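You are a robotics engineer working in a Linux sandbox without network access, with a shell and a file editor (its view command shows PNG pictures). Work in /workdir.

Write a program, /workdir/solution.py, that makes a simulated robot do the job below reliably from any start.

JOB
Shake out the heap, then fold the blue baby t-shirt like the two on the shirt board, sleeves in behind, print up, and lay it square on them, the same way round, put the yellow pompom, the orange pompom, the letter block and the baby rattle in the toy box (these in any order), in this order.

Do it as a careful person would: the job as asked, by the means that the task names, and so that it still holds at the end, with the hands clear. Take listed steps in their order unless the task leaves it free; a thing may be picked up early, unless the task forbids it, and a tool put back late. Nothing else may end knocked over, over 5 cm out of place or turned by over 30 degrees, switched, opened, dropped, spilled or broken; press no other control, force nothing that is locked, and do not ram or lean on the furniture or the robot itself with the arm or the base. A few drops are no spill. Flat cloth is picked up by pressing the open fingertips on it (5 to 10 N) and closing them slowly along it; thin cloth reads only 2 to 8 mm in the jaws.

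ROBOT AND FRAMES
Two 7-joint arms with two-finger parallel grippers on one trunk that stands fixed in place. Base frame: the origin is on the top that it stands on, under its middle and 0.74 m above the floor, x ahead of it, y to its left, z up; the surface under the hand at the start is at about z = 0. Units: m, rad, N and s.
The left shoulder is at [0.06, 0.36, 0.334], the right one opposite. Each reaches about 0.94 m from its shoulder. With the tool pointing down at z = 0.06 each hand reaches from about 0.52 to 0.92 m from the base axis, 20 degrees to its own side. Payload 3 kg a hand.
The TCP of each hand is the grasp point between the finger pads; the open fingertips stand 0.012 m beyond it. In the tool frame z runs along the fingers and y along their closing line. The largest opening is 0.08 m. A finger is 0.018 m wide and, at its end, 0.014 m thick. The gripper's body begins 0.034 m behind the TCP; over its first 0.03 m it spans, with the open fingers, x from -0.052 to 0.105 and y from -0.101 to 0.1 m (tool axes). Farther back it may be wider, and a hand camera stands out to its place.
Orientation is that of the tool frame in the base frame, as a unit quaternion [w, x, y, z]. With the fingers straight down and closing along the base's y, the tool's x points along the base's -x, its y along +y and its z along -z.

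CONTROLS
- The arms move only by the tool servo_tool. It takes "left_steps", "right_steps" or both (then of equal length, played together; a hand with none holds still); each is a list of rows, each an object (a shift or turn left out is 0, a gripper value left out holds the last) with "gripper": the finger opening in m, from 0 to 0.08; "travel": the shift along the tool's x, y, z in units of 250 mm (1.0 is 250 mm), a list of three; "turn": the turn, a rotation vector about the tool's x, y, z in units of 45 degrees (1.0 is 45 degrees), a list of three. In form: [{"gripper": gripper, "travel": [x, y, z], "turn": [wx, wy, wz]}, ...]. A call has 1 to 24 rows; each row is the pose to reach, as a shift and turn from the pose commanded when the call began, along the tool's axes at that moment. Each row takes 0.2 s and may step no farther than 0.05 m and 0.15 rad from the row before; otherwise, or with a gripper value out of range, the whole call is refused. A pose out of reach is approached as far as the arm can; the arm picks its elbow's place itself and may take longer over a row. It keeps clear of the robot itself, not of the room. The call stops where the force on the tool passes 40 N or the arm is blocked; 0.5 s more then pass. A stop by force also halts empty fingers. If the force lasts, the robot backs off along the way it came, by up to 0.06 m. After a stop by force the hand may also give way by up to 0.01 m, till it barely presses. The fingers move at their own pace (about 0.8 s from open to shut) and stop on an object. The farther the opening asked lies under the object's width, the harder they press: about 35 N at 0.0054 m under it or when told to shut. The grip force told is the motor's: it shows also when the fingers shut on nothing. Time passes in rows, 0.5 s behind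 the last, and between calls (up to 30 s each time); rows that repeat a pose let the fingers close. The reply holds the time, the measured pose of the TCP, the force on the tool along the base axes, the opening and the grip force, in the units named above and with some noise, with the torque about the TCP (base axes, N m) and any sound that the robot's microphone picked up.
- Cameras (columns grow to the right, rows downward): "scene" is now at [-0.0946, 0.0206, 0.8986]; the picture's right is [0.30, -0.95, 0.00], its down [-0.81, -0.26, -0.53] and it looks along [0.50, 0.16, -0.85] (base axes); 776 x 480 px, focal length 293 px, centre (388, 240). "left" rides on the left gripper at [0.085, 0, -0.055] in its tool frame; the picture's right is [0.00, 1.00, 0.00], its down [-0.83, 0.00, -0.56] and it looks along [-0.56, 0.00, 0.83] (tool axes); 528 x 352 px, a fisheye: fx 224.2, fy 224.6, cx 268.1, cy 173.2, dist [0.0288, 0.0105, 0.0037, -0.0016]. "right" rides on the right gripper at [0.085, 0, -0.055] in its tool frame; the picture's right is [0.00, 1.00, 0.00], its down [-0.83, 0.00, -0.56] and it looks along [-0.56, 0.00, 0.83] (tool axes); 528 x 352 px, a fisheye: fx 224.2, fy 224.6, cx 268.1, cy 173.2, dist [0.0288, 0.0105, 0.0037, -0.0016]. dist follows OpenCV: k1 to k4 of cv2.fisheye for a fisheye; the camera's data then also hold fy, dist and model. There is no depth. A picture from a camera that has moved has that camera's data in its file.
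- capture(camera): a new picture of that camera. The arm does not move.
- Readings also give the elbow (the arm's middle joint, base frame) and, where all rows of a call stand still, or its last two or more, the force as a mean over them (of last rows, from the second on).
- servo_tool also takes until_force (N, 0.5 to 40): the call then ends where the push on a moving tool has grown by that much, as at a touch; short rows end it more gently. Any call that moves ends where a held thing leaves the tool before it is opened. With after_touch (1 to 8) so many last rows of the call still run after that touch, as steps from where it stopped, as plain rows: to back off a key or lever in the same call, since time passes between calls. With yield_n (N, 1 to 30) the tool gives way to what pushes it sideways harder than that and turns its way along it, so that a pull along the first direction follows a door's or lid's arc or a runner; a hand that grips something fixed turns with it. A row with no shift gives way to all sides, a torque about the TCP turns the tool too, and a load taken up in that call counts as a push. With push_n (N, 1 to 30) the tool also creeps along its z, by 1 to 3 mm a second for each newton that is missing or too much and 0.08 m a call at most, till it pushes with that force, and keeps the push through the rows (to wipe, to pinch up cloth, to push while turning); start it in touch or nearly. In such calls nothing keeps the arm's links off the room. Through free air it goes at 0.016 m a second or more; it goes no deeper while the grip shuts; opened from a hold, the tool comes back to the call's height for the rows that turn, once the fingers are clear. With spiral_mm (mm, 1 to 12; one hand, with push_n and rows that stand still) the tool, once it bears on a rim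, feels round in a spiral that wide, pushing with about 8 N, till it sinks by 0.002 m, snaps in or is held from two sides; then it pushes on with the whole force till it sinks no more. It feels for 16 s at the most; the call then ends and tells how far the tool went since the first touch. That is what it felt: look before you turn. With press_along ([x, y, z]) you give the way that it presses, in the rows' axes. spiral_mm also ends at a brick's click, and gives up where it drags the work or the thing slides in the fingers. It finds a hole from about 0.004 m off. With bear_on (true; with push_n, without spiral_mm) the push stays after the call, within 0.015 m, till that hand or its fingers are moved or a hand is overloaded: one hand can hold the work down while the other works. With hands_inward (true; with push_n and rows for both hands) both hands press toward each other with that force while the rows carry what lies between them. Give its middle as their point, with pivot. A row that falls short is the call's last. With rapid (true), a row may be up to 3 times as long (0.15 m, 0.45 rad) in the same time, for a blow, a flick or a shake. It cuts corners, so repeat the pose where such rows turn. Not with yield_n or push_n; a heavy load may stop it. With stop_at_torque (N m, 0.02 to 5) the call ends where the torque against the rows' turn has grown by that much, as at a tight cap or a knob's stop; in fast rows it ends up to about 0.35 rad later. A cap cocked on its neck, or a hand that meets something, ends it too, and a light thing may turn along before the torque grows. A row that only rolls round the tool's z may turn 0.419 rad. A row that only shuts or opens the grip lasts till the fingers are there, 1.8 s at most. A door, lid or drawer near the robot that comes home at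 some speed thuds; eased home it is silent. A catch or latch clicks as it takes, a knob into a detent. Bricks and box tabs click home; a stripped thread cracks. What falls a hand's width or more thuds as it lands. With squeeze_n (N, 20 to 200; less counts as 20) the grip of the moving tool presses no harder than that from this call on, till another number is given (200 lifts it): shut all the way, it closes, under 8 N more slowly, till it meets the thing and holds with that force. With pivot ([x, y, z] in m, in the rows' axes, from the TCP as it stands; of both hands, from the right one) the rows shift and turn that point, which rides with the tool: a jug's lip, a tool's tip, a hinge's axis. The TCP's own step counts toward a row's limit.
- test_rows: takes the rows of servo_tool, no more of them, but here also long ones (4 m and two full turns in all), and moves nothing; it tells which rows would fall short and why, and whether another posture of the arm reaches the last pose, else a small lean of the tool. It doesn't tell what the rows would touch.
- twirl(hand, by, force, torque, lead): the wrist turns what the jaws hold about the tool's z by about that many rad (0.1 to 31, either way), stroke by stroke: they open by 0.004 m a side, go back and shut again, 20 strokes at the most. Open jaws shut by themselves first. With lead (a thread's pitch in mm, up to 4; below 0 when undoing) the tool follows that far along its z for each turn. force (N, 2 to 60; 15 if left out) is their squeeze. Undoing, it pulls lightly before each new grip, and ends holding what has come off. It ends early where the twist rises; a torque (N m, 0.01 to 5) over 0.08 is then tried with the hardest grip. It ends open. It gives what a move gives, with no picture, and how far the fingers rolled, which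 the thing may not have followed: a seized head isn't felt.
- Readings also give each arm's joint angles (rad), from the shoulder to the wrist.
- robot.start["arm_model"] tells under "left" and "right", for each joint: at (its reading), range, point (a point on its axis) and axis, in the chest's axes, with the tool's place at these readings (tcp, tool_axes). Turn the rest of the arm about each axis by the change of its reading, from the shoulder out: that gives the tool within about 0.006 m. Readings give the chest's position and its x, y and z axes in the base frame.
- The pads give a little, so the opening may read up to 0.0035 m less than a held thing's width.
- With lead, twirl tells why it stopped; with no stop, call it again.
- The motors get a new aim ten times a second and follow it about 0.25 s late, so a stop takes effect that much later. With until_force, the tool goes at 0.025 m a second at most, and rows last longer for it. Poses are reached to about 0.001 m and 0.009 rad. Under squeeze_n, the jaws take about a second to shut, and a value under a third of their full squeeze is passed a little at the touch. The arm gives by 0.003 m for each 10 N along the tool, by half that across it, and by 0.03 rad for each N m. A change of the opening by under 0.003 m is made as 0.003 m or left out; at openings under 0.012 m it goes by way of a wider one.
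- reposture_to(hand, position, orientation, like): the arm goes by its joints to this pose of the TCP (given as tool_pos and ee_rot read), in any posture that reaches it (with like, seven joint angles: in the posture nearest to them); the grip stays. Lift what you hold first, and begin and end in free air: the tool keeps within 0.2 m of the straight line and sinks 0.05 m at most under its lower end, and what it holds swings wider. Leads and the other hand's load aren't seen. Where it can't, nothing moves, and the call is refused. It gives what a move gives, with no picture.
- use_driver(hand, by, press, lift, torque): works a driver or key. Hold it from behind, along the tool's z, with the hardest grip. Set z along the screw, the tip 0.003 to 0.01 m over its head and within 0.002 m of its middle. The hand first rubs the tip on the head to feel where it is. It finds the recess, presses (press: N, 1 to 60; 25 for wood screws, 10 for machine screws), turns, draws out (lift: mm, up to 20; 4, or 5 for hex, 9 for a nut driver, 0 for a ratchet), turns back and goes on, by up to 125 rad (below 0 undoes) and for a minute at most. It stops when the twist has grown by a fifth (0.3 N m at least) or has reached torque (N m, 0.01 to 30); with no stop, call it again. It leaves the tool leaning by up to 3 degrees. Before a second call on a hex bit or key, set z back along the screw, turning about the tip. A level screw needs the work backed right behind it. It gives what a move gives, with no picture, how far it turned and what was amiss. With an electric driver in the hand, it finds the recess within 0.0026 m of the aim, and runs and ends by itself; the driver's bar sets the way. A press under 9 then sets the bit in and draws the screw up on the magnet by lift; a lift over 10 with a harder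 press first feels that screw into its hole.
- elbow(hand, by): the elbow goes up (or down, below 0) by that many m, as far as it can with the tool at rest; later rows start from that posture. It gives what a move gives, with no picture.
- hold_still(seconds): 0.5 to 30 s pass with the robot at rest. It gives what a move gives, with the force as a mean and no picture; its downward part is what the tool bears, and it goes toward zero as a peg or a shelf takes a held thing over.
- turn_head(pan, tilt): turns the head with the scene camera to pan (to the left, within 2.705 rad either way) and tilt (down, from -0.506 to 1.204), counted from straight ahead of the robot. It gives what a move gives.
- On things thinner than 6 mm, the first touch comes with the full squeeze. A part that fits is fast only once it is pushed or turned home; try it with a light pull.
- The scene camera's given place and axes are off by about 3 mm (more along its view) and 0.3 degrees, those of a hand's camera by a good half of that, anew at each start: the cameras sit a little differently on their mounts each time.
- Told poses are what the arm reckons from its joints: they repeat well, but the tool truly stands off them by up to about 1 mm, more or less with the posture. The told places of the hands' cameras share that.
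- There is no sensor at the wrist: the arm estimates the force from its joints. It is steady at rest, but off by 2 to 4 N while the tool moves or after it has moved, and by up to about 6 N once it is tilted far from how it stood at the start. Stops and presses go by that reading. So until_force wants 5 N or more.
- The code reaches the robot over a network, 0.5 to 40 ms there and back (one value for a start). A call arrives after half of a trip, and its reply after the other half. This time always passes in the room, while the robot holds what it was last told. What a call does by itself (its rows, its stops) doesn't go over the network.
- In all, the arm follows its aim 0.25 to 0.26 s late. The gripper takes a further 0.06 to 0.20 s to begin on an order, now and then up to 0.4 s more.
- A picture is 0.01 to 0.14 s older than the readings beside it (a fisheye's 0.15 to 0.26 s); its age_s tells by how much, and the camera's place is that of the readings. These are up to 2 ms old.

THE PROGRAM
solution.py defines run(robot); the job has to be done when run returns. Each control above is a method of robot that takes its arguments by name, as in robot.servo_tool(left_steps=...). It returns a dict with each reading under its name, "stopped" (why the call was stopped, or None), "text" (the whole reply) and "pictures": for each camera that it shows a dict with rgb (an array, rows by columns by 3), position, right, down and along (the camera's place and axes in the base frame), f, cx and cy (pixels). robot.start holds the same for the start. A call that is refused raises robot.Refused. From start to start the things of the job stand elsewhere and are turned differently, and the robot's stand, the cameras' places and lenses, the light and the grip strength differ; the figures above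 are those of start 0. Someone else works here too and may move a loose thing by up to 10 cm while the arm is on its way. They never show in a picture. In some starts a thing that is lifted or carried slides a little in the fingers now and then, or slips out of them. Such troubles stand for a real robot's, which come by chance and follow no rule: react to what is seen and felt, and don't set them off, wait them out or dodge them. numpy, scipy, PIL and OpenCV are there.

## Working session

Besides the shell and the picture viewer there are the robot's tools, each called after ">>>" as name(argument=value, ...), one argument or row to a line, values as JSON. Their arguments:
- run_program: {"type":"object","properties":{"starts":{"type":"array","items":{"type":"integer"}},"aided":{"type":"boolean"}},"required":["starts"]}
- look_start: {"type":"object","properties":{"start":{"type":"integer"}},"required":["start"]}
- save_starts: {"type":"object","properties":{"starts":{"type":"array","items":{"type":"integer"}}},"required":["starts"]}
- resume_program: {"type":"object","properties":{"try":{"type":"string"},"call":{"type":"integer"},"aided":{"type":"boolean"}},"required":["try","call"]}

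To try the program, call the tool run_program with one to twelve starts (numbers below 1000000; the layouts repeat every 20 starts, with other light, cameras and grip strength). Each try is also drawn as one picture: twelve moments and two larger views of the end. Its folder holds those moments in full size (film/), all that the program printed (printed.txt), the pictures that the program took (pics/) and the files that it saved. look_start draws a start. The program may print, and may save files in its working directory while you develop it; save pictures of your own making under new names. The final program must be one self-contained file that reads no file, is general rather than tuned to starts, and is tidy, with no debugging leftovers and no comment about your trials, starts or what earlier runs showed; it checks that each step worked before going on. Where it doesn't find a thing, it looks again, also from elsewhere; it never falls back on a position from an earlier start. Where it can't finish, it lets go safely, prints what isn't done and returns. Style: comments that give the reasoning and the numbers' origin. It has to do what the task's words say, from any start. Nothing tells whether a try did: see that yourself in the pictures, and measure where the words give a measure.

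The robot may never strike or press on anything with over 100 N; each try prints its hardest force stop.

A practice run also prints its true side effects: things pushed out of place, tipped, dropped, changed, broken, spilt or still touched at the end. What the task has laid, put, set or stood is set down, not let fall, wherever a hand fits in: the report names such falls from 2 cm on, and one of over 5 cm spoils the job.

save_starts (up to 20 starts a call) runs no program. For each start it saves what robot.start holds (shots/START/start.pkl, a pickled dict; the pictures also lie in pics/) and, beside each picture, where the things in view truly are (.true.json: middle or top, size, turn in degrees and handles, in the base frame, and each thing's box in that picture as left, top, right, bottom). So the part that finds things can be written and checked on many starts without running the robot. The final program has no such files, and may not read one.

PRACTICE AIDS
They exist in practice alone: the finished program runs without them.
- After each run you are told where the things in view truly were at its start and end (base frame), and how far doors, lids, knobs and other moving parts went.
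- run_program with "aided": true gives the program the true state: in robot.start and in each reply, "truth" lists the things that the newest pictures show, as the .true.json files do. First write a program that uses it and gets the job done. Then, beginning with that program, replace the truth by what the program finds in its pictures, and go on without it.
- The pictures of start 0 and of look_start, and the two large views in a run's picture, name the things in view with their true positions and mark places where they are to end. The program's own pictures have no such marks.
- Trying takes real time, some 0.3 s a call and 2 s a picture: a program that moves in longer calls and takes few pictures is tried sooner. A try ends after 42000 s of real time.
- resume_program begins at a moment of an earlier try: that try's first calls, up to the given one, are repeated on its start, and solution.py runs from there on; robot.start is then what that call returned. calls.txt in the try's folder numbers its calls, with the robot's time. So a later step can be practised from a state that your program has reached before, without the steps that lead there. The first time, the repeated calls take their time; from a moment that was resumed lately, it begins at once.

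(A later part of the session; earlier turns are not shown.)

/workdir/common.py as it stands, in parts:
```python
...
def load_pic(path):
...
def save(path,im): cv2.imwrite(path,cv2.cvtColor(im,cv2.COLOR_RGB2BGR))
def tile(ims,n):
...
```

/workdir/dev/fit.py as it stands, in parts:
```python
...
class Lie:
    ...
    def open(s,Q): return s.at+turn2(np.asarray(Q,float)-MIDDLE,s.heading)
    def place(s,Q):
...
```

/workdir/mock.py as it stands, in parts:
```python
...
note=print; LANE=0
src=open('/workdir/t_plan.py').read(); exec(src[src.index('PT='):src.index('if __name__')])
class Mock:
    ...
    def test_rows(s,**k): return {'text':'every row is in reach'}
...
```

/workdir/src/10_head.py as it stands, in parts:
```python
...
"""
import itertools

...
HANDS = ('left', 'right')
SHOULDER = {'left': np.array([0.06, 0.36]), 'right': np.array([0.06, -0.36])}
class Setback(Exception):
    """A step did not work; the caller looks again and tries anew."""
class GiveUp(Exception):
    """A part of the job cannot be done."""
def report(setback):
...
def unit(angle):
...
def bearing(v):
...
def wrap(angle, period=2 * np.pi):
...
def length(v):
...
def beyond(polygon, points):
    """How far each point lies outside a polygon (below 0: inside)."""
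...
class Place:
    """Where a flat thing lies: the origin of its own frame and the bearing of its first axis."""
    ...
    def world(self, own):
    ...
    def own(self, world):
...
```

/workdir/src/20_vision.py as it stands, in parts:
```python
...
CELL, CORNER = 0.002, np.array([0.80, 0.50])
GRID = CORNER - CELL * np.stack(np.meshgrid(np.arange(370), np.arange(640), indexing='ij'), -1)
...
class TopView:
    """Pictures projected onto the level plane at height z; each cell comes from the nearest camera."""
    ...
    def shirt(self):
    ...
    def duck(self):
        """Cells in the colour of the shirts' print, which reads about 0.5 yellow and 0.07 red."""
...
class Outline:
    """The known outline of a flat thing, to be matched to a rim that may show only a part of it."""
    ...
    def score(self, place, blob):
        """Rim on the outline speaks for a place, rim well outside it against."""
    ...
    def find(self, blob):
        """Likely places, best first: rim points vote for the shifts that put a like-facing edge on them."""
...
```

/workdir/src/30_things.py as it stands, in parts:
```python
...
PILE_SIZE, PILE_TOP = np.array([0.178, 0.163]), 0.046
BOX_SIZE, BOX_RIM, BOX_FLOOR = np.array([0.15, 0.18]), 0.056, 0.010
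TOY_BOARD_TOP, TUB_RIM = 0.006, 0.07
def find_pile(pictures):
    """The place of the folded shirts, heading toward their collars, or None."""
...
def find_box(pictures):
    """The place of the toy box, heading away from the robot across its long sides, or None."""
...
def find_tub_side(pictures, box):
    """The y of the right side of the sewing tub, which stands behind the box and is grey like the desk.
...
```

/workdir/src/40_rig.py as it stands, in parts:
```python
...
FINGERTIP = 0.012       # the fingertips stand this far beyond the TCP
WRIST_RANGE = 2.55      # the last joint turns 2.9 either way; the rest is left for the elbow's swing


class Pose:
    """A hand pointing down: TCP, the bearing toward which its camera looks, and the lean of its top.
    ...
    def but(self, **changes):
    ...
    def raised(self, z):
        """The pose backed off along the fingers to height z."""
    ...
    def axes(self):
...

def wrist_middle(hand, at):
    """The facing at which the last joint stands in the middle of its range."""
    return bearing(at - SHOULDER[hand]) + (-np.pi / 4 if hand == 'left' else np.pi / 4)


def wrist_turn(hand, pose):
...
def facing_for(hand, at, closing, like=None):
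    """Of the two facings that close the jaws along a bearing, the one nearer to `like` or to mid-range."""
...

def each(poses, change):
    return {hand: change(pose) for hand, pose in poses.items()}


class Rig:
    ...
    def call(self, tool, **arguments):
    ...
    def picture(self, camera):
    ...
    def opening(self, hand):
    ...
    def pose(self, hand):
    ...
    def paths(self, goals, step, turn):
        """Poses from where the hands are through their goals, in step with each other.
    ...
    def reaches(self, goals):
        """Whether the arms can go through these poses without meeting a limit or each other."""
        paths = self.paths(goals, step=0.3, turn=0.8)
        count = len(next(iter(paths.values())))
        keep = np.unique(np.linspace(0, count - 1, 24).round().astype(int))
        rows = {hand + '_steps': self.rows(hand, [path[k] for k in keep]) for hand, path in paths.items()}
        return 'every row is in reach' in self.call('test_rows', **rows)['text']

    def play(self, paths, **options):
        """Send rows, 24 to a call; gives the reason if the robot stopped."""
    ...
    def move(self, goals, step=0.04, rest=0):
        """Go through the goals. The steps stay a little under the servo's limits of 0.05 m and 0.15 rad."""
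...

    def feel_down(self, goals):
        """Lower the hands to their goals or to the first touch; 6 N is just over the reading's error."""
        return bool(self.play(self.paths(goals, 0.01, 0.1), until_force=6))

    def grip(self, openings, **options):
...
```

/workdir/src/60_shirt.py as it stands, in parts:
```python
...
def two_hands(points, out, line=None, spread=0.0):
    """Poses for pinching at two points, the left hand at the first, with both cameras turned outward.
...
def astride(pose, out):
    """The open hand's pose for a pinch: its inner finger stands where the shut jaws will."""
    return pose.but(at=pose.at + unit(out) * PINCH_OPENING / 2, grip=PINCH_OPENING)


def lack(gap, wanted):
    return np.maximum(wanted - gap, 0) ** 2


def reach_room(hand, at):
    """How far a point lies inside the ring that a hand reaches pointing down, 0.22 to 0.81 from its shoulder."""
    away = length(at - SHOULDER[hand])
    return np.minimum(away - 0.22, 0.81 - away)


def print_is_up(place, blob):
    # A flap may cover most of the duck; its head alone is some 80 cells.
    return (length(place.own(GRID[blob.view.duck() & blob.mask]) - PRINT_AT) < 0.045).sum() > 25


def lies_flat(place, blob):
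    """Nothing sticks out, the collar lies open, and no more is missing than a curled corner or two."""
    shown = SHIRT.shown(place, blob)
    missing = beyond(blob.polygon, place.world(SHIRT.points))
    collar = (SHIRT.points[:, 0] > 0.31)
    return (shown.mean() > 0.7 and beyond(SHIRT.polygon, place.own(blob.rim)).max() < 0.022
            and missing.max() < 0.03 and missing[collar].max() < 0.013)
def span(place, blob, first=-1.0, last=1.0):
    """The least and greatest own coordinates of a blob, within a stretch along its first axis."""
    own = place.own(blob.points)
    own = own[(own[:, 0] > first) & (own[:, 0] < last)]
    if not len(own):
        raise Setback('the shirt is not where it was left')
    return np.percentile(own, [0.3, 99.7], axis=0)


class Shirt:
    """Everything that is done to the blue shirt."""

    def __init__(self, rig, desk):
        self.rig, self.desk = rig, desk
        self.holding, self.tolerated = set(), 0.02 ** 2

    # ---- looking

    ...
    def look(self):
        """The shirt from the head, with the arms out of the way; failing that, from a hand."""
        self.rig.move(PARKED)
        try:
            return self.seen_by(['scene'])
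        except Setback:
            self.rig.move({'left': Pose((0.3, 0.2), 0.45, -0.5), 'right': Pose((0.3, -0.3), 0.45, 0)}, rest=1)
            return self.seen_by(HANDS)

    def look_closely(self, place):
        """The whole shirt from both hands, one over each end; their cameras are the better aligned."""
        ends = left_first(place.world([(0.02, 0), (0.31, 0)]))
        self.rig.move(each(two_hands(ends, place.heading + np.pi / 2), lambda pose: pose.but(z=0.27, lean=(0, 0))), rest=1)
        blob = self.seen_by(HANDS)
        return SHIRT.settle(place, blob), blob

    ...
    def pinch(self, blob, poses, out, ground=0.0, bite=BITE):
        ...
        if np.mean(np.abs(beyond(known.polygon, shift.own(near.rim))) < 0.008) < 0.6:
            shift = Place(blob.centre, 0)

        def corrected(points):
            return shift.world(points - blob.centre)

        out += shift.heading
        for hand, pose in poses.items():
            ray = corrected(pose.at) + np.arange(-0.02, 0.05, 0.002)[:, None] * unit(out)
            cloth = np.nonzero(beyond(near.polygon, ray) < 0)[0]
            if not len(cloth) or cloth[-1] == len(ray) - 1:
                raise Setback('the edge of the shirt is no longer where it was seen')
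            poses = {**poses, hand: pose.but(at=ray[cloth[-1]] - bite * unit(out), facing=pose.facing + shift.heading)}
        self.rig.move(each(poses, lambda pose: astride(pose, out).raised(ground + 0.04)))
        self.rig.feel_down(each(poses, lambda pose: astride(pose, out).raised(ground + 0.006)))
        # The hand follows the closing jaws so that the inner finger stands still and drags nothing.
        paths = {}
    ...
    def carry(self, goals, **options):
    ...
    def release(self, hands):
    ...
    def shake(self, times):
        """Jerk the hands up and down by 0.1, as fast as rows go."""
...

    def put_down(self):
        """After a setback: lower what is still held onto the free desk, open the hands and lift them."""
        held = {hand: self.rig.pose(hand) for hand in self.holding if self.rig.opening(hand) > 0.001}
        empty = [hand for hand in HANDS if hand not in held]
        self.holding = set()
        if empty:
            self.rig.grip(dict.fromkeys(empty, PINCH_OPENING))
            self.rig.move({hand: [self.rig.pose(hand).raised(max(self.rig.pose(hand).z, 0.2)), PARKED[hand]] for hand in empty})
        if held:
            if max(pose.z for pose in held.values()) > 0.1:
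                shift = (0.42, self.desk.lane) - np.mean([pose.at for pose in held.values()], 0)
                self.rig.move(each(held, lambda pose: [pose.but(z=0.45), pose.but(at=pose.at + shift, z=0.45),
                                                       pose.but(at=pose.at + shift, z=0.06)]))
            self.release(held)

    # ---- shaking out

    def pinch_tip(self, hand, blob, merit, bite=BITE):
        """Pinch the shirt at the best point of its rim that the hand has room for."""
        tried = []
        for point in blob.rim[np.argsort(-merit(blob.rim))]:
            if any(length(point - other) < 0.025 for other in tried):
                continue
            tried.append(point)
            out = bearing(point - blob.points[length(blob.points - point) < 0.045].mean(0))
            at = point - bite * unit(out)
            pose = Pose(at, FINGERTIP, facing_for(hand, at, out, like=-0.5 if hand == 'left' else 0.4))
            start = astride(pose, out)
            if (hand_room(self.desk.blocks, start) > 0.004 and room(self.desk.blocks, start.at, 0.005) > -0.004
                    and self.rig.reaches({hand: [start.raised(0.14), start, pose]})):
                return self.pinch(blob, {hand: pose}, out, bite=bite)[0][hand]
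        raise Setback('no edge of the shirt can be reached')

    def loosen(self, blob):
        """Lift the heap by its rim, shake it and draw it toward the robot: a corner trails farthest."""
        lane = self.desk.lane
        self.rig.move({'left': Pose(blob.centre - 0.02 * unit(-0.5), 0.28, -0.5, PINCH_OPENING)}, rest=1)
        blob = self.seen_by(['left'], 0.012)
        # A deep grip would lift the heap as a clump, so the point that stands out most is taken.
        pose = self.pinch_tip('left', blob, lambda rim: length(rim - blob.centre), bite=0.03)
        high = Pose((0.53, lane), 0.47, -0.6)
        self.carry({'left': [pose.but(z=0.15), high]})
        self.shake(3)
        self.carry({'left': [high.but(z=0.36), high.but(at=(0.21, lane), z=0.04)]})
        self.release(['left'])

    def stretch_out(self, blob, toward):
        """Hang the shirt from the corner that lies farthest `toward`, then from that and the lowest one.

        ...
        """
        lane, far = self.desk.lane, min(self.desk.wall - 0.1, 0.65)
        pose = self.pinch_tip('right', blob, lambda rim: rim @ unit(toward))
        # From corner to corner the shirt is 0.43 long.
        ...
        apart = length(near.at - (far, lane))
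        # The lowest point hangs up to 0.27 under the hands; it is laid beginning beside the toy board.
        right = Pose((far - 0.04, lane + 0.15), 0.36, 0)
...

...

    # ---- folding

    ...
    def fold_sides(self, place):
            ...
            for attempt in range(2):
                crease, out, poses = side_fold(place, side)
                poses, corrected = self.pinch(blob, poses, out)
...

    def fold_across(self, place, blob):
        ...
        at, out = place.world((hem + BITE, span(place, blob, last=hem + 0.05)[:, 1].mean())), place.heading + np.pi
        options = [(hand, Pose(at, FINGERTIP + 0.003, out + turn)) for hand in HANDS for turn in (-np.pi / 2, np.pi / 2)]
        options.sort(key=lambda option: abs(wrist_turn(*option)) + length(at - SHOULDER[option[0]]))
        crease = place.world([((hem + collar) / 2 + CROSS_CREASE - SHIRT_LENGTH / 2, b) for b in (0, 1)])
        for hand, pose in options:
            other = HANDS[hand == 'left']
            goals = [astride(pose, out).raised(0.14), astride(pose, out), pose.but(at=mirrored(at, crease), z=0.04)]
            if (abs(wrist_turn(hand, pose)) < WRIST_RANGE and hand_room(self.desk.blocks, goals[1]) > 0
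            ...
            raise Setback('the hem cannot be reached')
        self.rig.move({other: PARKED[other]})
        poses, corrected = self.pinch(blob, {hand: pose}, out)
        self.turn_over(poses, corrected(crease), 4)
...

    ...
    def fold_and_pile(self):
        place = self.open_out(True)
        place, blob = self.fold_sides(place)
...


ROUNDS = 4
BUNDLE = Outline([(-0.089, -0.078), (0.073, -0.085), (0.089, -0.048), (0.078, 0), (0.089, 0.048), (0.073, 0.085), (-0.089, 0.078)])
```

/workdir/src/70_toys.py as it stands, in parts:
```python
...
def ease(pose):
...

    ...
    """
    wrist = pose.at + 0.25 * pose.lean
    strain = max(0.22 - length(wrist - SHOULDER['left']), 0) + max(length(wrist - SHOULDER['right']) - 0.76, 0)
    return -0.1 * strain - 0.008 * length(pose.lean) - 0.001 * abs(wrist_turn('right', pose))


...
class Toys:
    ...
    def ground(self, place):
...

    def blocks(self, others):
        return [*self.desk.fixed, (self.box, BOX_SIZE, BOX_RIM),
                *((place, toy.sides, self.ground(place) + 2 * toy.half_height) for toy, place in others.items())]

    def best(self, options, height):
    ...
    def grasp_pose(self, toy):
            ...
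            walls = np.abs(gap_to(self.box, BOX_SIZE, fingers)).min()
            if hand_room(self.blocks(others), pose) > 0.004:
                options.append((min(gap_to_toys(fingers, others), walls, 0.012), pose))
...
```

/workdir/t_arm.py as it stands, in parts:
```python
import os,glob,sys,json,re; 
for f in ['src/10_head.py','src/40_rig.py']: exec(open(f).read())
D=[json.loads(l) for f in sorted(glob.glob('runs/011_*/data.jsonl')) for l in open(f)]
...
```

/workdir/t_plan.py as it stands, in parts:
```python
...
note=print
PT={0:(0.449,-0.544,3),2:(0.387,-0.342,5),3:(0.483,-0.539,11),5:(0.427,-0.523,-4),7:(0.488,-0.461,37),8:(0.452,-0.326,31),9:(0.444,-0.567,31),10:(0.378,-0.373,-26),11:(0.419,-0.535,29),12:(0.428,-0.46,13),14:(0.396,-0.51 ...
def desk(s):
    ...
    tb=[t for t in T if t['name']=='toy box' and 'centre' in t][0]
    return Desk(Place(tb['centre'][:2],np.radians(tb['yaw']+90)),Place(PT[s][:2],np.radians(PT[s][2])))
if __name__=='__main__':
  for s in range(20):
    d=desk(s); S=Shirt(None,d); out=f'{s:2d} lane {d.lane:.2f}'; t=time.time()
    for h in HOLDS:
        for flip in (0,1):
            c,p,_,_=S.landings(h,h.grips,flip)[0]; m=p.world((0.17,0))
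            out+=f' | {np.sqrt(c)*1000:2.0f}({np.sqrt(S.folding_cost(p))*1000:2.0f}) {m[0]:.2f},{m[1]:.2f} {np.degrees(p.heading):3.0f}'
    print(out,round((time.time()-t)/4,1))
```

```bash
cd /workdir; cp -r src /tmp/src_010; python3 - <<'E'
p='src/40_rig.py'; s=open(p).read()
s=s.replace("""WRIST_RANGE = 2.55      # the last joint turns 2.9 either way; the rest is left for the elbow's swing
""","""WRIST = 0.22            # and the wrist this far behind it
WRIST_RANGE = 2.3       # the last joint turns 2.9 either way, but near its ends the elbow swings out
""")
s=s.replace('''    """The facing at which the last joint stands in the middle of its range."""
    return bearing(at - SHOULDER[hand]) + (-np.pi / 4 if hand == 'left' else np.pi / 4)
''','''    """The facing at which the last joint stands in the middle of its useful range."""
    return bearing(at - SHOULDER[hand]) + (-0.4 if hand == 'left' else 0.4)
''')
s=s.replace('''def each(poses, change):''','''def lack(gap, wanted):
    """The cost of a gap that is too small; costs are squared lengths."""
    return np.maximum(wanted - gap, 0) ** 2


def strain(left, right):
    """The cost of having the wrists over these points, with limits mapped by test_rows.

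    A wrist stays 0.27 to 0.75 from its shoulder, 0.27 from the other, and 0.21 from the other arm.
    """
    cost = 0
    for shoulder, wrist, other in ((SHOULDER['left'], left, right), (SHOULDER['right'], right, left)):
        arm, other = wrist - shoulder, other - shoulder
        reach = length(arm)
        nearest = arm * np.clip((arm * other).sum(-1) / reach ** 2, 0, 1)[..., None]
        # The elbow can often dodge the other hand, so that limit counts for less.
        cost = cost + lack(reach, 0.27) + lack(-reach, -0.75) + lack(length(other), 0.27) + 0.3 * lack(length(other - nearest), 0.21)
    return cost


def each(poses, change):''')
s=s.replace("paths = self.paths(goals, step=0.3, turn=0.8)","paths = self.paths(goals, step=0.1, turn=0.3)")
s=s.replace('''    def feel_down(self, goals):''','''    def park(self, hands=HANDS):
        """Bring empty hands to their rest, by the joints where an arm has wound itself up."""
        goals = {hand: [self.pose(hand).raised(max(self.pose(hand).z, 0.12)), PARKED[hand]] for hand in hands}
        if self.reaches(goals):
            self.play(self.paths(goals, 0.045, 0.14))
        for hand in [*hands, *hands]:
            rest = PARKED[hand]
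            if length(self.pose(hand).at - rest.at) > 0.02 or self.state[hand + '_elbow'][2] < 0.55:
                x, y, z, w = Rotation.from_matrix(rest.axes()).as_quat()
                with contextlib.suppress(Setback):
                    self.move({hand: self.pose(hand).raised(max(self.pose(hand).z, 0.2)).but(grip=rest.grip)})
                with contextlib.suppress(Setback):
                    self.call('reposture_to', hand=hand, position=[*rest.at, rest.z], orientation=[w, x, y, z], like=RESTING[hand])

    def feel_down(self, goals):''')
s=s.replace('''def wrist_middle(hand, at):''','''# At rest the hands are out of the scene camera's view of the middle of the desk, with the elbows up.
PARKED = {'left': Pose((0.38, 0.36), 0.3, -0.8, 0.04), 'right': Pose((0.42, -0.52), 0.3, 0.4, 0.04)}
RESTING = {'left': [0, -0.7, 0, 2.8, 0, 1.0, -0.8], 'right': [-0.4, -0.45, 0, 2.6, 0, 1.0, -0.8]}


def wrist_middle(hand, at):''')
open(p,'w').write(s)
p='src/10_head.py'; s=open(p).read(); s=s.replace('import itertools','import contextlib\nimport functools\nimport itertools'); open(p,'w').write(s)
p='src/70_toys.py'; s=open(p).read()
s=s.replace("hand_room(self.blocks(others), pose","hand_room(self.room(others), pose")
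s=s.replace('''    def blocks(self, others):
        return [*self.desk.fixed, (self.box, BOX_SIZE, BOX_RIM),
                *((place, toy.sides, self.ground(place) + 2 * toy.half_height) for toy, place in others.items())]
''','''    def room(self, others):
        toys = [(place, toy.sides, self.ground(place) + 2 * toy.half_height) for toy, place in others.items()]
        return functools.partial(room_among, [*self.desk.fixed, (self.box, BOX_SIZE, BOX_RIM), *toys])
''')
s=s.replace("""    strain = max(0.22 - length(wrist - SHOULDER['left']), 0) + max(length(wrist - SHOULDER['right']) - 0.76, 0)
    return -0.1 * strain -""","""    excess = max(0.22 - length(wrist - SHOULDER['left']), 0) + max(length(wrist - SHOULDER['right']) - 0.76, 0)
    return -0.1 * excess -""")
open(p,'w').write(s)
E
cat > src/50_desk.py <<'E'


# ---------------------------------------------------------------- the room to work in

# The outposts of a hand in tool axes: the underside of the gripper's body and of its camera, and the wrist.
OUTPOSTS = np.array([(x, y, -0.034) for x in (-0.022, 0.022) for y in np.linspace(-0.1, 0.1, 7)]
                    + [(x, y, -0.040) for x in (0.07, 0.105) for y in (-0.03, 0.03)]
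                    + [(*(0.07 * unit(k * np.pi / 3)), -0.28) for k in range(6)])


def gap_to(place, sides, points):
    """How far points lie outside a rectangle (below 0: inside)."""
    over = np.abs(place.own(points)) - np.asarray(sides) / 2
    return length(np.maximum(over, 0)) + np.minimum(over.max(-1), 0)


def room_among(blocks, points, z):
    """The gap from points at height z to the nearest block, given as place, sides and top.

    Heights are known better than places, so a gap over a block counts threefold.
    """
    return np.min([np.maximum(gap_to(place, sides, points), 3 * (z - top)) for place, sides, top in blocks], 0)


def hand_room(room, pose, shifts=np.zeros(2)):
    """The least gap round a hand, or one such gap for each of many shifts of its pose."""
    points = np.r_[pose.at, pose.z] + OUTPOSTS @ pose.axes().T
    return room(points[:, :2] + shifts[..., None, :], points[:, 2]).min(-1)


class Desk:
    """What stands round the free middle of the desk, as blocks with a height."""

    def __init__(self, box, pile, tub_side):
        self.box, self.pile = box, pile
        # The box stands at the far end of the toy board, and the tub, 0.2 deep, between it and the wall.
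        self.toy_board = Place(box.world((-0.09, 0)), box.heading)
        self.wall = box.at[0] + 0.305
        self.fixed = [(Place((self.wall - 0.105, tub_side + 0.135), 0), (0.21, 0.27), TUB_RIM),
                      (Place((self.wall + 0.5, 0), 0), (1, 3), 2),
                      (Place((0, 0), 0), (0.18, 0.2), 2),
                      (pile, PILE_SIZE, PILE_TOP)]
        feet = [(Place(foot, 0), (0.16, 0.18), 0.3) for foot in SHOULDER.values()]
        blocks = [*self.fixed, *feet, (self.toy_board, (0.35, 0.2), BOX_RIM)]
        # Planning asks for the room at millions of points, so it is kept in a table.
        self.table = room_among(blocks, GRID[::2, ::2], np.arange(0, 0.09, CELL)[:, None, None])
        # The lane is a strip along x for laying the bunched shirt, which is up to 0.3 wide.
        ys = np.arange(box.at[1], pile.at[1], -0.01)
        strips = np.stack(np.meshgrid(np.arange(0.25, 0.56, 0.03), ys), -1)
        self.lane = ys[np.minimum(self.room(strips, 0).min(1), 0.175).argmax()]

    def room(self, points, z):
        cells = np.broadcast_arrays(np.divide(z, CELL), *np.moveaxis((CORNER - points) / (2 * CELL), -1, 0))
        return self.table[tuple(np.clip(np.round(c).astype(int), 0, n - 1) for c, n in zip(cells, self.table.shape))]


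def survey(rig):
    """Park the arms and find the box and the pile, from the head first and then from the hands."""
    rig.call('turn_head', pan=-0.15, tilt=1.05)
    rig.park()
    scene = rig.picture('scene')
    box, pile = find_box([scene]), find_pile([scene])
    for x in (0.42, 0.34, 0.5):
        if box is None:
            rig.move({'left': Pose((x, 0.32), 0.38, -np.pi / 2)}, rest=1)
            box = find_box([rig.picture('left')])
        if pile is None:
            rig.move({'right': Pose((x, -0.58), 0.42, np.pi / 2)}, rest=1)
            pile = find_pile([rig.picture('right')])
    if box is None or pile is None:
        raise GiveUp('the toy box was not found' if box is None else 'the pile of folded shirts was not found')
    return Desk(box, pile, find_tub_side([scene], box))
E
python3 - <<'E'
import json,glob
# joint angles at the parked poses, for the reposture hint
print(open('/workdir/runs/008_start0/log.txt').read().split('\n')[1])
E
```

```text
[-0.117, 0.378, 0.608] [-0.082, -0.4251, 0.6209] [0.079, -0.829, -0.044, 2.873, -0.038, 1.096, -0.731] [0.243, -0.731, -0.358, 2.784, -0.271, 1.073, -0.496]
```

```bash
cd /workdir; cat > src/55_model.py <<'E'


# ---------------------------------------------------------------- the shirt's shape

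# The shirt's own axes: the first runs from the hem to the collar, the second across. The outline
# was measured on the shirt lying flat: hem, side, armpit, sleeve, shoulder, neck.
HALF_SHIRT = np.array([(0, 0), (0, 0.128), (0.192, 0.130), (0.181, 0.180), (0.249, 0.215), (0.304, 0.117),
                       (0.341, 0.048), (0.331, 0.028), (0.328, 0)])
SHIRT = Outline(np.vstack([HALF_SHIRT, HALF_SHIRT[-2:0:-1] * (1, -1)]))
SHIRT_LENGTH, PRINT_AT = 0.341, np.array([0.22, 0])
# Folded, it has the fold at one end and the collar at the other.
BUNDLE = Outline([(-0.089, -0.078), (0.073, -0.085), (0.089, -0.048), (0.078, 0), (0.089, 0.048), (0.073, 0.085), (-0.089, 0.078)])

BITE = 0.022            # a pinch takes in this much cloth from the edge

# The side folds taper like the pile's: as wide as it at the shoulders, and at the hem so narrow
# that the two flaps meet in the middle, where one pinch takes both.
SIDE_CREASE = np.array([(0, 0.068), (0.32, 0.083)])
SIDE_GRIPS = np.array([(0.02, 0.128 - BITE), (0.232, 0.206 - BITE)])
# The cross fold brings the hem to just under the back of the neck.
CROSS_CREASE = 0.161


class Hold:
    """Two points by which the shirt hangs open, because it lies to one side of their line."""

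    def __init__(self, *grips):
        self.grips = np.array(grips)
        line = Place(self.grips.mean(0), bearing(self.grips[1] - self.grips[0]) + np.pi / 2)
        if line.own((SHIRT_LENGTH / 2, 0))[0] > 0:
            line.heading += np.pi
        ahead, aside = line.own(SHIRT.points).T
        self.out, self.drop = line.heading, -ahead.min()
        near = (ahead > -0.05) & (np.abs(aside) < length(self.grips[1] - self.grips[0]) / 2 + 0.035)
        self.edges = near & (aside > 0), near & (aside < 0)

    def is_free(self, place, blob):
        """Whether the shirt's own edge shows round both points."""
        shown = SHIRT.shown(place, blob)
        return beyond(blob.polygon, place.world(self.grips)).max() < -0.005 and min(shown[e].mean() for e in self.edges) > 0.6


# Hung from the hem, the shirt lands smooth. The other holds serve to bring the hem free.
HEM = Hold((BITE, 0.112), (BITE, -0.112))
HOLDS = [HEM, Hold((0.288, 0.105), (0.288, -0.105)), Hold(*SIDE_GRIPS), Hold(*SIDE_GRIPS * (1, -1))]


def print_is_up(place, blob):
    # A flap may cover most of the duck; its head alone is some 80 cells.
    return (length(place.own(GRID[blob.view.duck() & blob.mask]) - PRINT_AT) < 0.045).sum() > 25


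def lies_flat(place, blob):
    """Nothing sticks out and the body lies open. The sleeves may be curled, since they go inside."""
    missing = beyond(blob.polygon, place.world(SHIRT.points))
    along, across = np.abs(SHIRT.points).T
    body, collar = (along < 0.16) | (across < 0.11), along > 0.31
    return (SHIRT.shown(place, blob)[body].mean() > 0.75 and beyond(SHIRT.polygon, place.own(blob.rim)).max() < 0.025
            and missing[body].max() < 0.022 and missing[collar].max() < 0.013)


def span(place, blob, first=-1.0, last=1.0):
    """The least and greatest own coordinates of a blob, within a stretch along its first axis."""
    own = place.own(blob.points)
    own = own[(own[:, 0] > first) & (own[:, 0] < last)]
    if not len(own):
        raise Setback('the shirt is not where it was left')
    return np.percentile(own, [0.3, 99.7], axis=0)


def mirrored(points, crease):
    line = Place(crease[0], bearing(crease[1] - crease[0]))
    return line.world(line.own(points) * (1, -1))


# ---------------------------------------------------------------- planning for two hands

PINCH_OPENING = 0.04    # so the outer finger lands beside the cloth and sweeps the edge up
PINCH_HEIGHT = FINGERTIP + 0.003
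LAY_HEIGHT = 0.03       # laid cloth is let go from here; the gripper's body then clears box and pile
DRAG = 0.025            # laid cloth is drawn on by this much, which pulls it straight
# Leaning the hands makes room between the arms. In a pinch both fingertips have to stay level.
PINCH_LEANS = np.array([0, 0.15, -0.15, 0.3, -0.3])
FREE_LEANS = np.vstack([(0, 0), *(lean * unit(np.arange(8) * np.pi / 4) for lean in (0.2, 0.4))])
MOST_CROSSING = 1.8


def crossing(points):
    """How far the line from the right hand to the left is turned from that of the shoulders."""
    return wrap(bearing(points[0] - points[1]) - np.pi / 2)


def left_first(points):
    return points if points[0, 1] > points[1, 1] else points[::-1]


def points_of(poses):
    return np.array([poses[hand].at for hand in HANDS])


def astride(pose, out):
    """The open hand's pose for a pinch: its inner finger stands where the shut jaws will."""
    return pose.but(at=pose.at + unit(out) * PINCH_OPENING / 2, grip=PINCH_OPENING)


class Planner:
    """Chooses poses and places by their cost: 0 with room to spare, else the squares of the lacking gaps.

    Pairs of points list the left hand's first. With `shifts`, a cost is given for each shift of the whole.
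    """

    def __init__(self, desk):
        self.desk = desk

    def leaning(self, poses, leans, shifts, then=()):
        """The cost of two poses at their best leans, and these; `then` is where the hands go on to."""
        own = [np.stack([lack(hand_room(self.desk.room, poses[hand].but(lean=lean), shifts), 0.012) + 0.001 * lean @ lean
                         for lean in leans], -1) + 0.01 * lack(-abs(wrist_turn(hand, poses[hand])), 0.1 - WRIST_RANGE)
               for hand in HANDS]
        cost = own[0][..., :, None] + own[1][..., None, :]
        for points in (points_of(poses), *then):
            left, right = (point + shifts[..., None, :] + WRIST * leans for point in points)
            cost = cost + strain(left[..., :, None, :], right[..., None, :, :])
        best = np.unravel_index(cost.argmin(), cost.shape)[-2:]
        return cost.min((-1, -2)), dict(zip(HANDS, leans[list(best)]))

    def pinch(self, points, out, shifts=np.zeros(2), then=()):
        """The cost and the poses of a pinch at an edge that faces `out`; the cameras are turned outward."""
        facing = out + np.pi / 2 * np.sign(wrap(bearing(points[0] - points[1]) - out))
        poses = {'left': Pose(points[0], PINCH_HEIGHT, facing + np.pi), 'right': Pose(points[1], PINCH_HEIGHT, facing)}
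        cost, leans = self.leaning(each(poses, lambda pose: astride(pose, out)), np.outer(PINCH_LEANS, unit(facing)), shifts, then)
        return cost, {hand: poses[hand].but(lean=leans[hand]) for hand in HANDS}

    def carried(self, poses, points, z, shifts=np.zeros(2)):
        """The cost and the poses of two hands that have gone to other points, turning with their line."""
        turn = crossing(points) - crossing(points_of(poses))
        poses = {hand: Pose(at, z, poses[hand].facing + turn) for hand, at in zip(HANDS, points)}
        cost, leans = self.leaning(poses, FREE_LEANS, shifts)
        return cost, {hand: poses[hand].but(lean=leans[hand]) for hand in HANDS}

    def takings(self, place, hold, shifts=np.zeros(2)):
        """The ways to take a hold, as cost, poses and which hand has which point of the shirt."""
        return [(*self.pinch(place.world(grips), place.heading + hold.out, shifts), grips)
                for grips in (hold.grips, hold.grips[::-1]) if abs(crossing(place.world(grips))) < MOST_CROSSING]

    def side_fold(self, place, side, shifts=np.zeros(2)):
        """The cost, the poses, the crease and the outward bearing for turning one side in."""
        crease, grips = place.world(SIDE_CREASE * (1, side)), place.world(SIDE_GRIPS * (1, side))
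        out = bearing(crease[1] - crease[0]) + side * np.pi / 2
        ways = [self.pinch(points, out, shifts, then=[mirrored(points, crease)])
                for points in (grips, grips[::-1]) if abs(crossing(points)) < MOST_CROSSING]
        return np.min([way[0] for way in ways], 0), min(ways, key=lambda way: way[0].min())[1], crease, out

    def overlap(self, place, shifts, wanted):
        return lack(self.desk.room(place.world(SHIRT.points[::3]) + shifts[..., None, :], 0.002).min(-1), wanted)

    def folding(self, place, shifts=np.zeros(2)):
        """The cost of folding the shirt where it lies."""
        hem = Pose(place.world((0, 0)), PINCH_HEIGHT + 0.003, place.heading + np.pi / 2)
        hem_room = np.maximum(*(hand_room(self.desk.room, hem.but(facing=hem.facing + turn), shifts) for turn in (0, np.pi)))
        return (self.overlap(place, shifts, 0.012) + lack(hem_room, 0.009)
                + sum(self.side_fold(place, side, shifts)[0] for side in (1, -1)))

    def landings(self, hold, grips, poses, flips):
        """Where to lay a held shirt, best first, as cost, place, the hands' last points and their way.

        The hem has to be easy to take there, and after a hold by the hem the folding counts most.
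        """
        xs, ys = np.arange(0.3, 0.56, 0.02), self.desk.lane + np.arange(-0.14, 0.11, 0.01)
        middles, found = np.stack(np.meshgrid(xs, ys), -1).reshape(-1, 2), []
        for flip, heading in itertools.product(flips, np.radians(np.arange(0, 360, 10))):
            place, face = Place(-SHIRT_LENGTH / 2 * unit(heading), heading), -1 if flip else 1
            ends, way = place.world(grips * (1, face)), unit(heading + face * hold.out)
            if abs(crossing(ends)) > MOST_CROSSING:
                continue
            hem = np.min([taking[0] for taking in self.takings(place, HEM, middles)], 0)
            cost = self.folding(place, middles) + 0.3 * hem if hold is HEM else self.overlap(place, middles, 0.012) + hem
            cost += self.overlap(place, middles - DRAG * way, 0.005) + 0.001 * self.overlap(place, middles, 0.1)
            cost += self.carried(poses, ends - (hold.drop + 2 * DRAG) * way, hold.drop, middles)[0]
            cost += self.carried(poses, ends, LAY_HEIGHT, middles)[0]
            best = middles[cost.argmin()]
            found.append((cost.min(), Place(place.at + best, heading), ends + best, way))
        return sorted(found, key=lambda landing: landing[0])

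    def laying(self, poses, ends, way, drop):
        """The hands' paths from a hold to hanging behind the landing, and from there down onto it."""
        start, height = points_of(poses), drop + 0.1
        first, last, apart = crossing(start), crossing(ends), length(start[0] - start[1])
        here, there = start.mean(0), ends.mean(0)
        behind = there - (drop + 2 * DRAG) * way
        # The hands keep their distance while their line turns, so the cloth stays spread.
        lifting = [(here + t * (behind - here), first + t * (last - first), height)
                   for t in np.linspace(0, 1, 2 + int(abs(last - first) / 0.4))]
        # Going down as fast as ahead lays the cloth without drawing it; the last stretch draws it straight.
        laying = [(behind, last, drop + 0.035), (there - DRAG * way, last, LAY_HEIGHT + 0.015), (there, last, LAY_HEIGHT)]
        stages = [each(poses, lambda pose: pose.but(z=max(pose.z, 0.08)))]
        stages += [self.carried(poses, middle + np.outer((0.5, -0.5), apart * unit(line + np.pi / 2)), z)[1]
                   for middle, line, z in lifting + laying]
        return [{hand: [stage[hand] for stage in part] for hand in HANDS} for part in (stages[:-3], stages[-3:])]
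E
python3 - <<'E'
p='/workdir/src/60_shirt.py'; s=open(p).read()
s='\n\n# ---------------------------------------------------------------- handling the shirt\n\n'+s[s.index('class Shirt:'):s.index('\n\nROUNDS = 4')]
def between(a,b,new):
    global s
    i=s.index(a); j=s.index(b,i); s=s[:i]+new+s[j:]
s=s.replace("""        self.rig, self.desk = rig, desk
        self.holding, self.tolerated = set(), 0.02 ** 2
""","""        self.rig, self.desk, self.plan = rig, desk, Planner(desk)
        self.holding, self.shaken, self.tolerated = set(), False, 0.02 ** 2
""")
s=s.replace("""        self.rig.move(PARKED)
        try:""","""        self.rig.park()
        try:""")
s=s.replace("""        ends = left_first(place.world([(0.02, 0), (0.31, 0)]))
        self.rig.move(each(two_hands(ends, place.heading + np.pi / 2), lambda pose: pose.but(z=0.27, lean=(0, 0))), rest=1)
""","""        ends = left_first(place.world([(0.02, 0), (0.31, 0)]))
        self.rig.move(self.plan.carried(self.plan.pinch(ends, place.heading + np.pi / 2)[1], ends, 0.27)[1], rest=1)
""")
s=s.replace("np.arange(-0.02, 0.05, 0.002)","np.arange(-0.06, 0.05, 0.002)")
between("    def put_down(self):","    # ---- shaking out",'''    def put_down(self):
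        """After a setback: free the hands, laying what still hangs in them down along the lane."""
        held = [hand for hand in self.holding if self.rig.opening(hand) > 0.001 and self.rig.pose(hand).z > 0.1][:1]
        free = [hand for hand in HANDS if hand not in held]
        self.holding = set()
        self.rig.grip(dict.fromkeys(free, PINCH_OPENING))
        self.rig.park(free)
        for hand in held:
            pose, facing = self.rig.pose(hand), -0.6 if hand == 'left' else 0.6
            with contextlib.suppress(Setback):
                self.rig.move({hand: [pose.but(z=0.45, lean=(0, 0)), Pose((0.53, self.desk.lane), 0.45, facing),
                                      Pose((0.3, self.desk.lane), 0.06, facing)]})
            self.release([hand])

''')
s=s.replace("hand_room(self.desk.blocks,","hand_room(self.desk.room,").replace("room(self.desk.blocks, start.at, 0.005)","self.desk.room(start.at, 0.005)")
s=s.replace("pose = Pose(at, FINGERTIP, facing_for(hand, at, out, like","pose = Pose(at, PINCH_HEIGHT, facing_for(hand, at, out, like")
s=s.replace("""        self.shake(3)
        self.carry({'left': [high.but(z=0.36)""","""        self.shake(3)
        self.shaken = True
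        self.carry({'left': [high.but(z=0.36)""")
between("        # The lowest point hangs up to 0.27","    # ---- folding",'''        # The left hand draws back till the cloth is taut.
        right = Pose((far - 0.03, lane + 0.12), 0.36, 0)
        left = near.but(at=right.at - (apart - 0.02, 0), z=right.z)
        self.carry({'left': [near.but(z=0.1), left], 'right': [Pose((far - 0.01, lane), 0.12, 0), right]})
        self.rig.play(self.rig.paths({'left': left.but(at=left.at - (min(0.07, 0.415 - apart), 0))}, 0.01, 0.1), until_force=5)
        poses = {'left': left.but(at=self.rig.pose('left').at + (0.008, 0)), 'right': right}
        # It is planned for as if held by the sleeves, when most of it hangs under the hands.
        hold = Hold(*[(0.235, side * length(poses['left'].at - right.at) / 2) for side in (1, -1)])
        for cost, target, ends, way in self.plan.landings(hold, hold.grips, poses, (False, True))[:12]:
            lifting, laying = self.plan.laying(poses, ends, way, hold.drop)
            if self.rig.reaches({hand: lifting[hand] + laying[hand] for hand in HANDS}):
                note('stretch to', target.world((0.17, 0)), np.degrees(target.heading).round(), 'cost', np.sqrt(cost).round(3))
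                return self.lay(lifting, laying)
        raise Setback('there is no room to lay the shirt down')

    # ---- laying out flat, print down

    def lay(self, lifting, laying):
        self.carry(lifting)
        self.shake(2)
        self.carry(laying, step=0.035)
        self.release(HANDS)

    def lay_out(self, place, blob, hold):
        """Take a hold and lay the shirt anew, from the hem with the print down; False if there is no way to."""
        flips, out, options = [print_is_up(place, blob)] if hold is HEM else [False, True], place.heading + hold.out, []
        for cost, poses, grips in self.plan.takings(place, hold):
            if min(hand_room(self.desk.room, astride(pose, out)) for pose in poses.values()) > -0.004:
                options += [(cost + more, *landing, poses) for more, *landing in self.plan.landings(hold, grips, poses, flips)[:6]]
        for cost, target, ends, way, poses in sorted(options, key=lambda option: option[0]):
            lifting, laying = self.plan.laying(poses, ends, way, hold.drop)
            starts = each(poses, lambda pose: astride(pose, out))
            if self.rig.reaches({hand: [starts[hand].raised(0.14), starts[hand], *lifting[hand], *laying[hand]] for hand in HANDS}):
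                self.tolerated = (np.sqrt(self.plan.folding(target)) + 0.02) ** 2
                note('lay_out', HOLDS.index(hold), 'flips', flips, 'from', place.world((0.17, 0)), np.degrees(place.heading).round(), 'to', target.world((0.17, 0)), np.degrees(target.heading).round(), 'cost', np.sqrt(cost).round(3), 'crossing', np.degrees([crossing(points_of(poses)), crossing(ends)]).round())
                self.lay(*self.plan.laying(self.pinch(blob, poses, out)[0], ends, way, hold.drop))
                return True
        note('no way for hold', HOLDS.index(hold), len(options))
        return False

    def open_out(self):
        """Shake the shirt out and bring it to lie flat and print down; gives its place."""
        layings = 0
        for _ in range(ROUNDS):
            try:
                blob = self.look()
                places = SHIRT.find(blob)
                place = places[0]
                # A fold across the shirt lets either end match the outline, so close rivals count too.
                places = [rival for rival in places if SHIRT.score(rival, blob) > 0.55 * SHIRT.score(place, blob)]
                holds = [(hold, free) for hold in HOLDS for free in [p for p in places if hold.is_free(p, blob)][:1]]
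                note('open_out: area', round(blob.area, 4), 'shown', SHIRT.shown(place, blob).mean().round(2), 'flat', lies_flat(place, blob), 'up', print_is_up(place, blob), 'holds', [HOLDS.index(h) for h, _ in holds], 'cost', np.sqrt(self.plan.folding(place)).round(3), 'at', place.world((0.17, 0)), np.degrees(place.heading).round())
                if self.shaken:
                    if lies_flat(place, blob) and not print_is_up(place, blob) and self.plan.folding(place) < self.tolerated:
                        return place
                    if layings < 4 and any(self.lay_out(free, blob, hold) for hold, free in holds):
                        layings += 1
                        continue
                layings, toward = 0, np.pi / 2
                # Even folded twice the shirt covers more than this.
                if not self.shaken or blob.area < 0.033:
                    self.loosen(blob)
                    blob, toward = self.look(), 0
                self.stretch_out(blob, toward)
            except Setback as setback:
                report(setback)
                self.put_down()
        raise GiveUp('the shirt could not be laid out flat')

''')
s=s.replace("min(self.desk.wall - 0.1, 0.65)","min(self.desk.wall - 0.11, 0.65)")
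s=s.replace("crease, out, poses = side_fold(place, side)","_, poses, crease, out = self.plan.side_fold(place, side)")
s=s.replace("        self.rig.move({other: PARKED[other]})\n","")
s=s.replace("""            if (abs(wrist_turn(hand, pose)) < WRIST_RANGE and hand_room(self.desk.room, goals[1]) > 0
                    and self.rig.reaches({hand: [self.rig.pose(hand), *goals], other: [PARKED[other]] * 4})):""","""            if abs(wrist_turn(hand, pose)) < WRIST_RANGE and hand_room(self.desk.room, goals[1]) > -0.004 and self.rig.reaches({hand: goals}):""")
s=s.replace("            other = HANDS[hand == 'left']\n","")
s=s.replace("        for hand, pose in options:\n            goals","        self.rig.park()\n        for hand, pose in options:\n            goals")
s=s.replace("Pose(at, FINGERTIP + 0.003, out + turn)","Pose(at, PINCH_HEIGHT + 0.003, out + turn)")
s=s.replace("self.open_out(True)","self.open_out()")
s+="\n\nROUNDS = 6\n"
open(p,'w').write(s)
p='/workdir/t_plan.py'; s=open(p).read()
s=s.replace("np.radians(PT[s][2])))","np.radians(PT[s][2])),[t for t in T if t['name']=='sewing tub'][0]['centre'][1]-0.139)")
s=s[:s.index("if __name__")]+'''if __name__=='__main__':
  fmt=lambda c,p:f'{np.sqrt(c)*1000:2.0f} {p.world((0.17,0))[0]:.2f},{p.world((0.17,0))[1]:5.2f} {np.degrees(p.heading):3.0f}'
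  for s in map(int,sys.argv[1:]):
    d=desk(s); P=Planner(d); out=f'{s:2d} lane {d.lane:.2f}'; t=time.time()
    far=min(d.wall-0.11,0.65); poses={'left':Pose((far-0.41,d.lane+0.12),0.36,-np.pi/2),'right':Pose((far-0.03,d.lane+0.12),0.36,0)}
    hold=Hold((0.235,0.19),(0.235,-0.19)); c,p,_,_=P.landings(hold,hold.grips,poses,(0,1))[0]; out+=' stretch '+fmt(c,p)
    for flip in (0,1):
        o=[(c+l[0],l[1],crossing(l[2])) for c,poses,grips in P.takings(p,HEM) for l in P.landings(HEM,grips,poses,[flip])[:1]]
        c,q,x=min(o,key=lambda o:o[0]); out+=f' | {fmt(c,q)} x{np.degrees(x):4.0f} fold {np.sqrt(P.folding(q))*1000:2.0f} re {np.sqrt(min(t[0] for t in P.takings(q,HEM)))*1000:2.0f}'
    print(out,round(time.time()-t,1),flush=True)
'''
open(p,'w').write(s)
E
python3 t_plan.py 0 1 2 3 4 5 6 7 8 9 > /tmp/p1 & python3 t_plan.py 10 11 12 13 14 15 16 17 18 19 > /tmp/p2; wait; cat /tmp/p1 /tmp/p2
```

```text
 0 lane -0.14 stretch 11 0.42,-0.24 240 | 26 0.40,-0.13 110 x -70 fold 16 re 31 | 37 0.40,-0.17 310 x -50 fold 28 re 30 9.3
 1 lane -0.14 stretch 19 0.54,-0.14 340 | 42 0.40,-0.16 310 x -50 fold 29 re 36 | 29 0.40,-0.13 110 x -70 fold 17 re 33 8.8
 2 lane -0.03 stretch 20 0.44,-0.03  70 | 28 0.38,-0.05  60 x  60 fold 21 re 13 | 25 0.42,-0.06 110 x -70 fold 16 re  7 9.4
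 3 lane -0.15 stretch  9 0.40,-0.23 240 | 23 0.40,-0.12 110 x -70 fold 15 re 21 | 35 0.40,-0.17 310 x -50 fold 28 re 27 9.1
 4 lane -0.14 stretch 37 0.30,-0.16 250 | 41 0.40,-0.13 110 x -70 fold 17 re 35 | 52 0.44,-0.10  70 x  70 fold 16 re 58 9.5
 5 lane -0.14 stretch 19 0.36,-0.25 240 | 36 0.40,-0.14 110 x -70 fold 20 re 41 | 42 0.40,-0.17 310 x -50 fold 31 re 36 9.5
 6 lane -0.15 stretch 12 0.54,-0.17 340 | 42 0.40,-0.18 310 x -50 fold 29 re 36 | 31 0.40,-0.14 110 x -70 fold 17 re 33 9.3
 7 lane -0.15 stretch 28 0.56,-0.18 350 | 39 0.40,-0.17 310 x -50 fold 29 re 36 | 36 0.40,-0.15 110 x -70 fold 25 re 40 10.0
 8 lane -0.04 stretch 24 0.56,-0.08 350 | 29 0.38,-0.05  60 x  60 fold 17 re 13 | 27 0.42,-0.06 110 x -70 fold 19 re  7 8.9
 9 lane -0.15 stretch 12 0.54,-0.17 340 | 42 0.40,-0.18 310 x -50 fold 29 re 36 | 31 0.40,-0.14 110 x -70 fold 17 re 33 9.5
10 lane -0.02 stretch  8 0.54,-0.13 340 | 14 0.42,-0.06  60 x  60 fold 10 re 11 | 18 0.42,-0.06 110 x -70 fold 15 re  7 10.0
11 lane -0.15 stretch 15 0.54,-0.27 340 | 53 0.42,-0.18 320 x -40 fold 45 re 38 | 45 0.40,-0.17 110 x -70 fold 23 re 59 8.7
12 lane -0.14 stretch  5 0.42,-0.14 240 | 11 0.40,-0.08 110 x -70 fold  7 re  2 | 12 0.42,-0.04  60 x  60 fold  7 re  8 8.5
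13 lane -0.12 stretch 12 0.52,-0.10 340 | 16 0.42,-0.05  60 x  60 fold 12 re 11 | 17 0.40,-0.08 110 x -70 fold 14 re  8 10.7
14 lane -0.14 stretch  8 0.40,-0.22 240 | 33 0.40,-0.14 110 x -70 fold 22 re 39 | 31 0.42,-0.09  60 x  60 fold 22 re 29 9.5
15 lane -0.14 stretch 10 0.50,-0.14 330 | 19 0.42,-0.07  60 x  60 fold 14 re 15 | 17 0.40,-0.08 110 x -70 fold 14 re  7 9.3
16 lane -0.15 stretch 10 0.54,-0.17 340 | 28 0.42,-0.10  60 x  60 fold 18 re 34 | 16 0.38,-0.10 110 x -70 fold 10 re  6 9.5
17 lane -0.15 stretch 22 0.54,-0.13 350 | 50 0.44,-0.13  70 x  70 fold 25 re 67 | 29 0.40,-0.14 110 x -70 fold 16 re 37 8.7
18 lane -0.15 stretch 13 0.52,-0.24 340 | 50 0.44,-0.14  70 x  70 fold 26 re 67 | 34 0.40,-0.15 110 x -70 fold 22 re 42 9.5
19 lane -0.14 stretch 12 0.54,-0.17 340 | 35 0.40,-0.16 310 x -50 fold 28 re 25 | 26 0.40,-0.13 110 x -70 fold 17 re 30 10.1
```

```bash
cd /workdir; cat > t_hold.py <<'E'
import glob,sys
for f in sorted(glob.glob('src/[1-6]*.py')): exec(open(f).read())
import common as C
ims=[]
for a in sys.argv[1:]:
    r,ns=a.split(':')
    for n in ns.split(','):
        p=C.load_pic(f'runs/{r}/pics/{int(n):03d}_scene.png'); blob=TopView([p],0.004).shirt(); places=SHIRT.find(blob); place=places[0]
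        places=[q for q in places if SHIRT.score(q,blob)>0.55*SHIRT.score(place,blob)]
        holds=[(h,f) for h in HOLDS for f in [q for q in places if h.is_free(q,blob)][:1]]
        im=np.clip(blob.view.rgb,0,255).astype(np.uint8).copy(); px=lambda w:np.round((CORNER-w)/CELL)[...,::-1].astype(np.int32)
        cv2.polylines(im,[px(place.world(SHIRT.polygon))],True,(255,255,255),1)
        for h,f in holds:
            col=[(255,0,0),(0,255,0),(255,0,255),(255,0,255)][HOLDS.index(h)]; g=px(f.world(h.grips)); cv2.line(im,tuple(map(int,g[0])),tuple(map(int,g[1])),col,1)
        c=px(blob.centre); im=np.pad(im,((130,130),(130,130),(0,0)))[c[1]:c[1]+260,c[0]:c[0]+260].copy()
        cv2.putText(im,f"{r[1:].replace('_start','s')} {n} {'FLAT' if lies_flat(place,blob) else ''} {'UP' if print_is_up(place,blob) else ''} {len(places)}",(2,254),0,0.45,(255,255,0),1); ims.append(im)
C.save('pics/a.png',C.tile(ims,6))
E
python3 t_hold.py 010_start0:59,114,164 010_start3:60,94,134,155 010_start8:59,93,112 010_start9:59,115,164,213 010_start13:60,94,126,156 010_start12:59 $(for s in 0 17 2 3 7; do echo 005_start$s:$(ls runs/005_start$s/pics | grep scene.png | tail -1 | cut -c1-3); done)
```

```text
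(no output)
```

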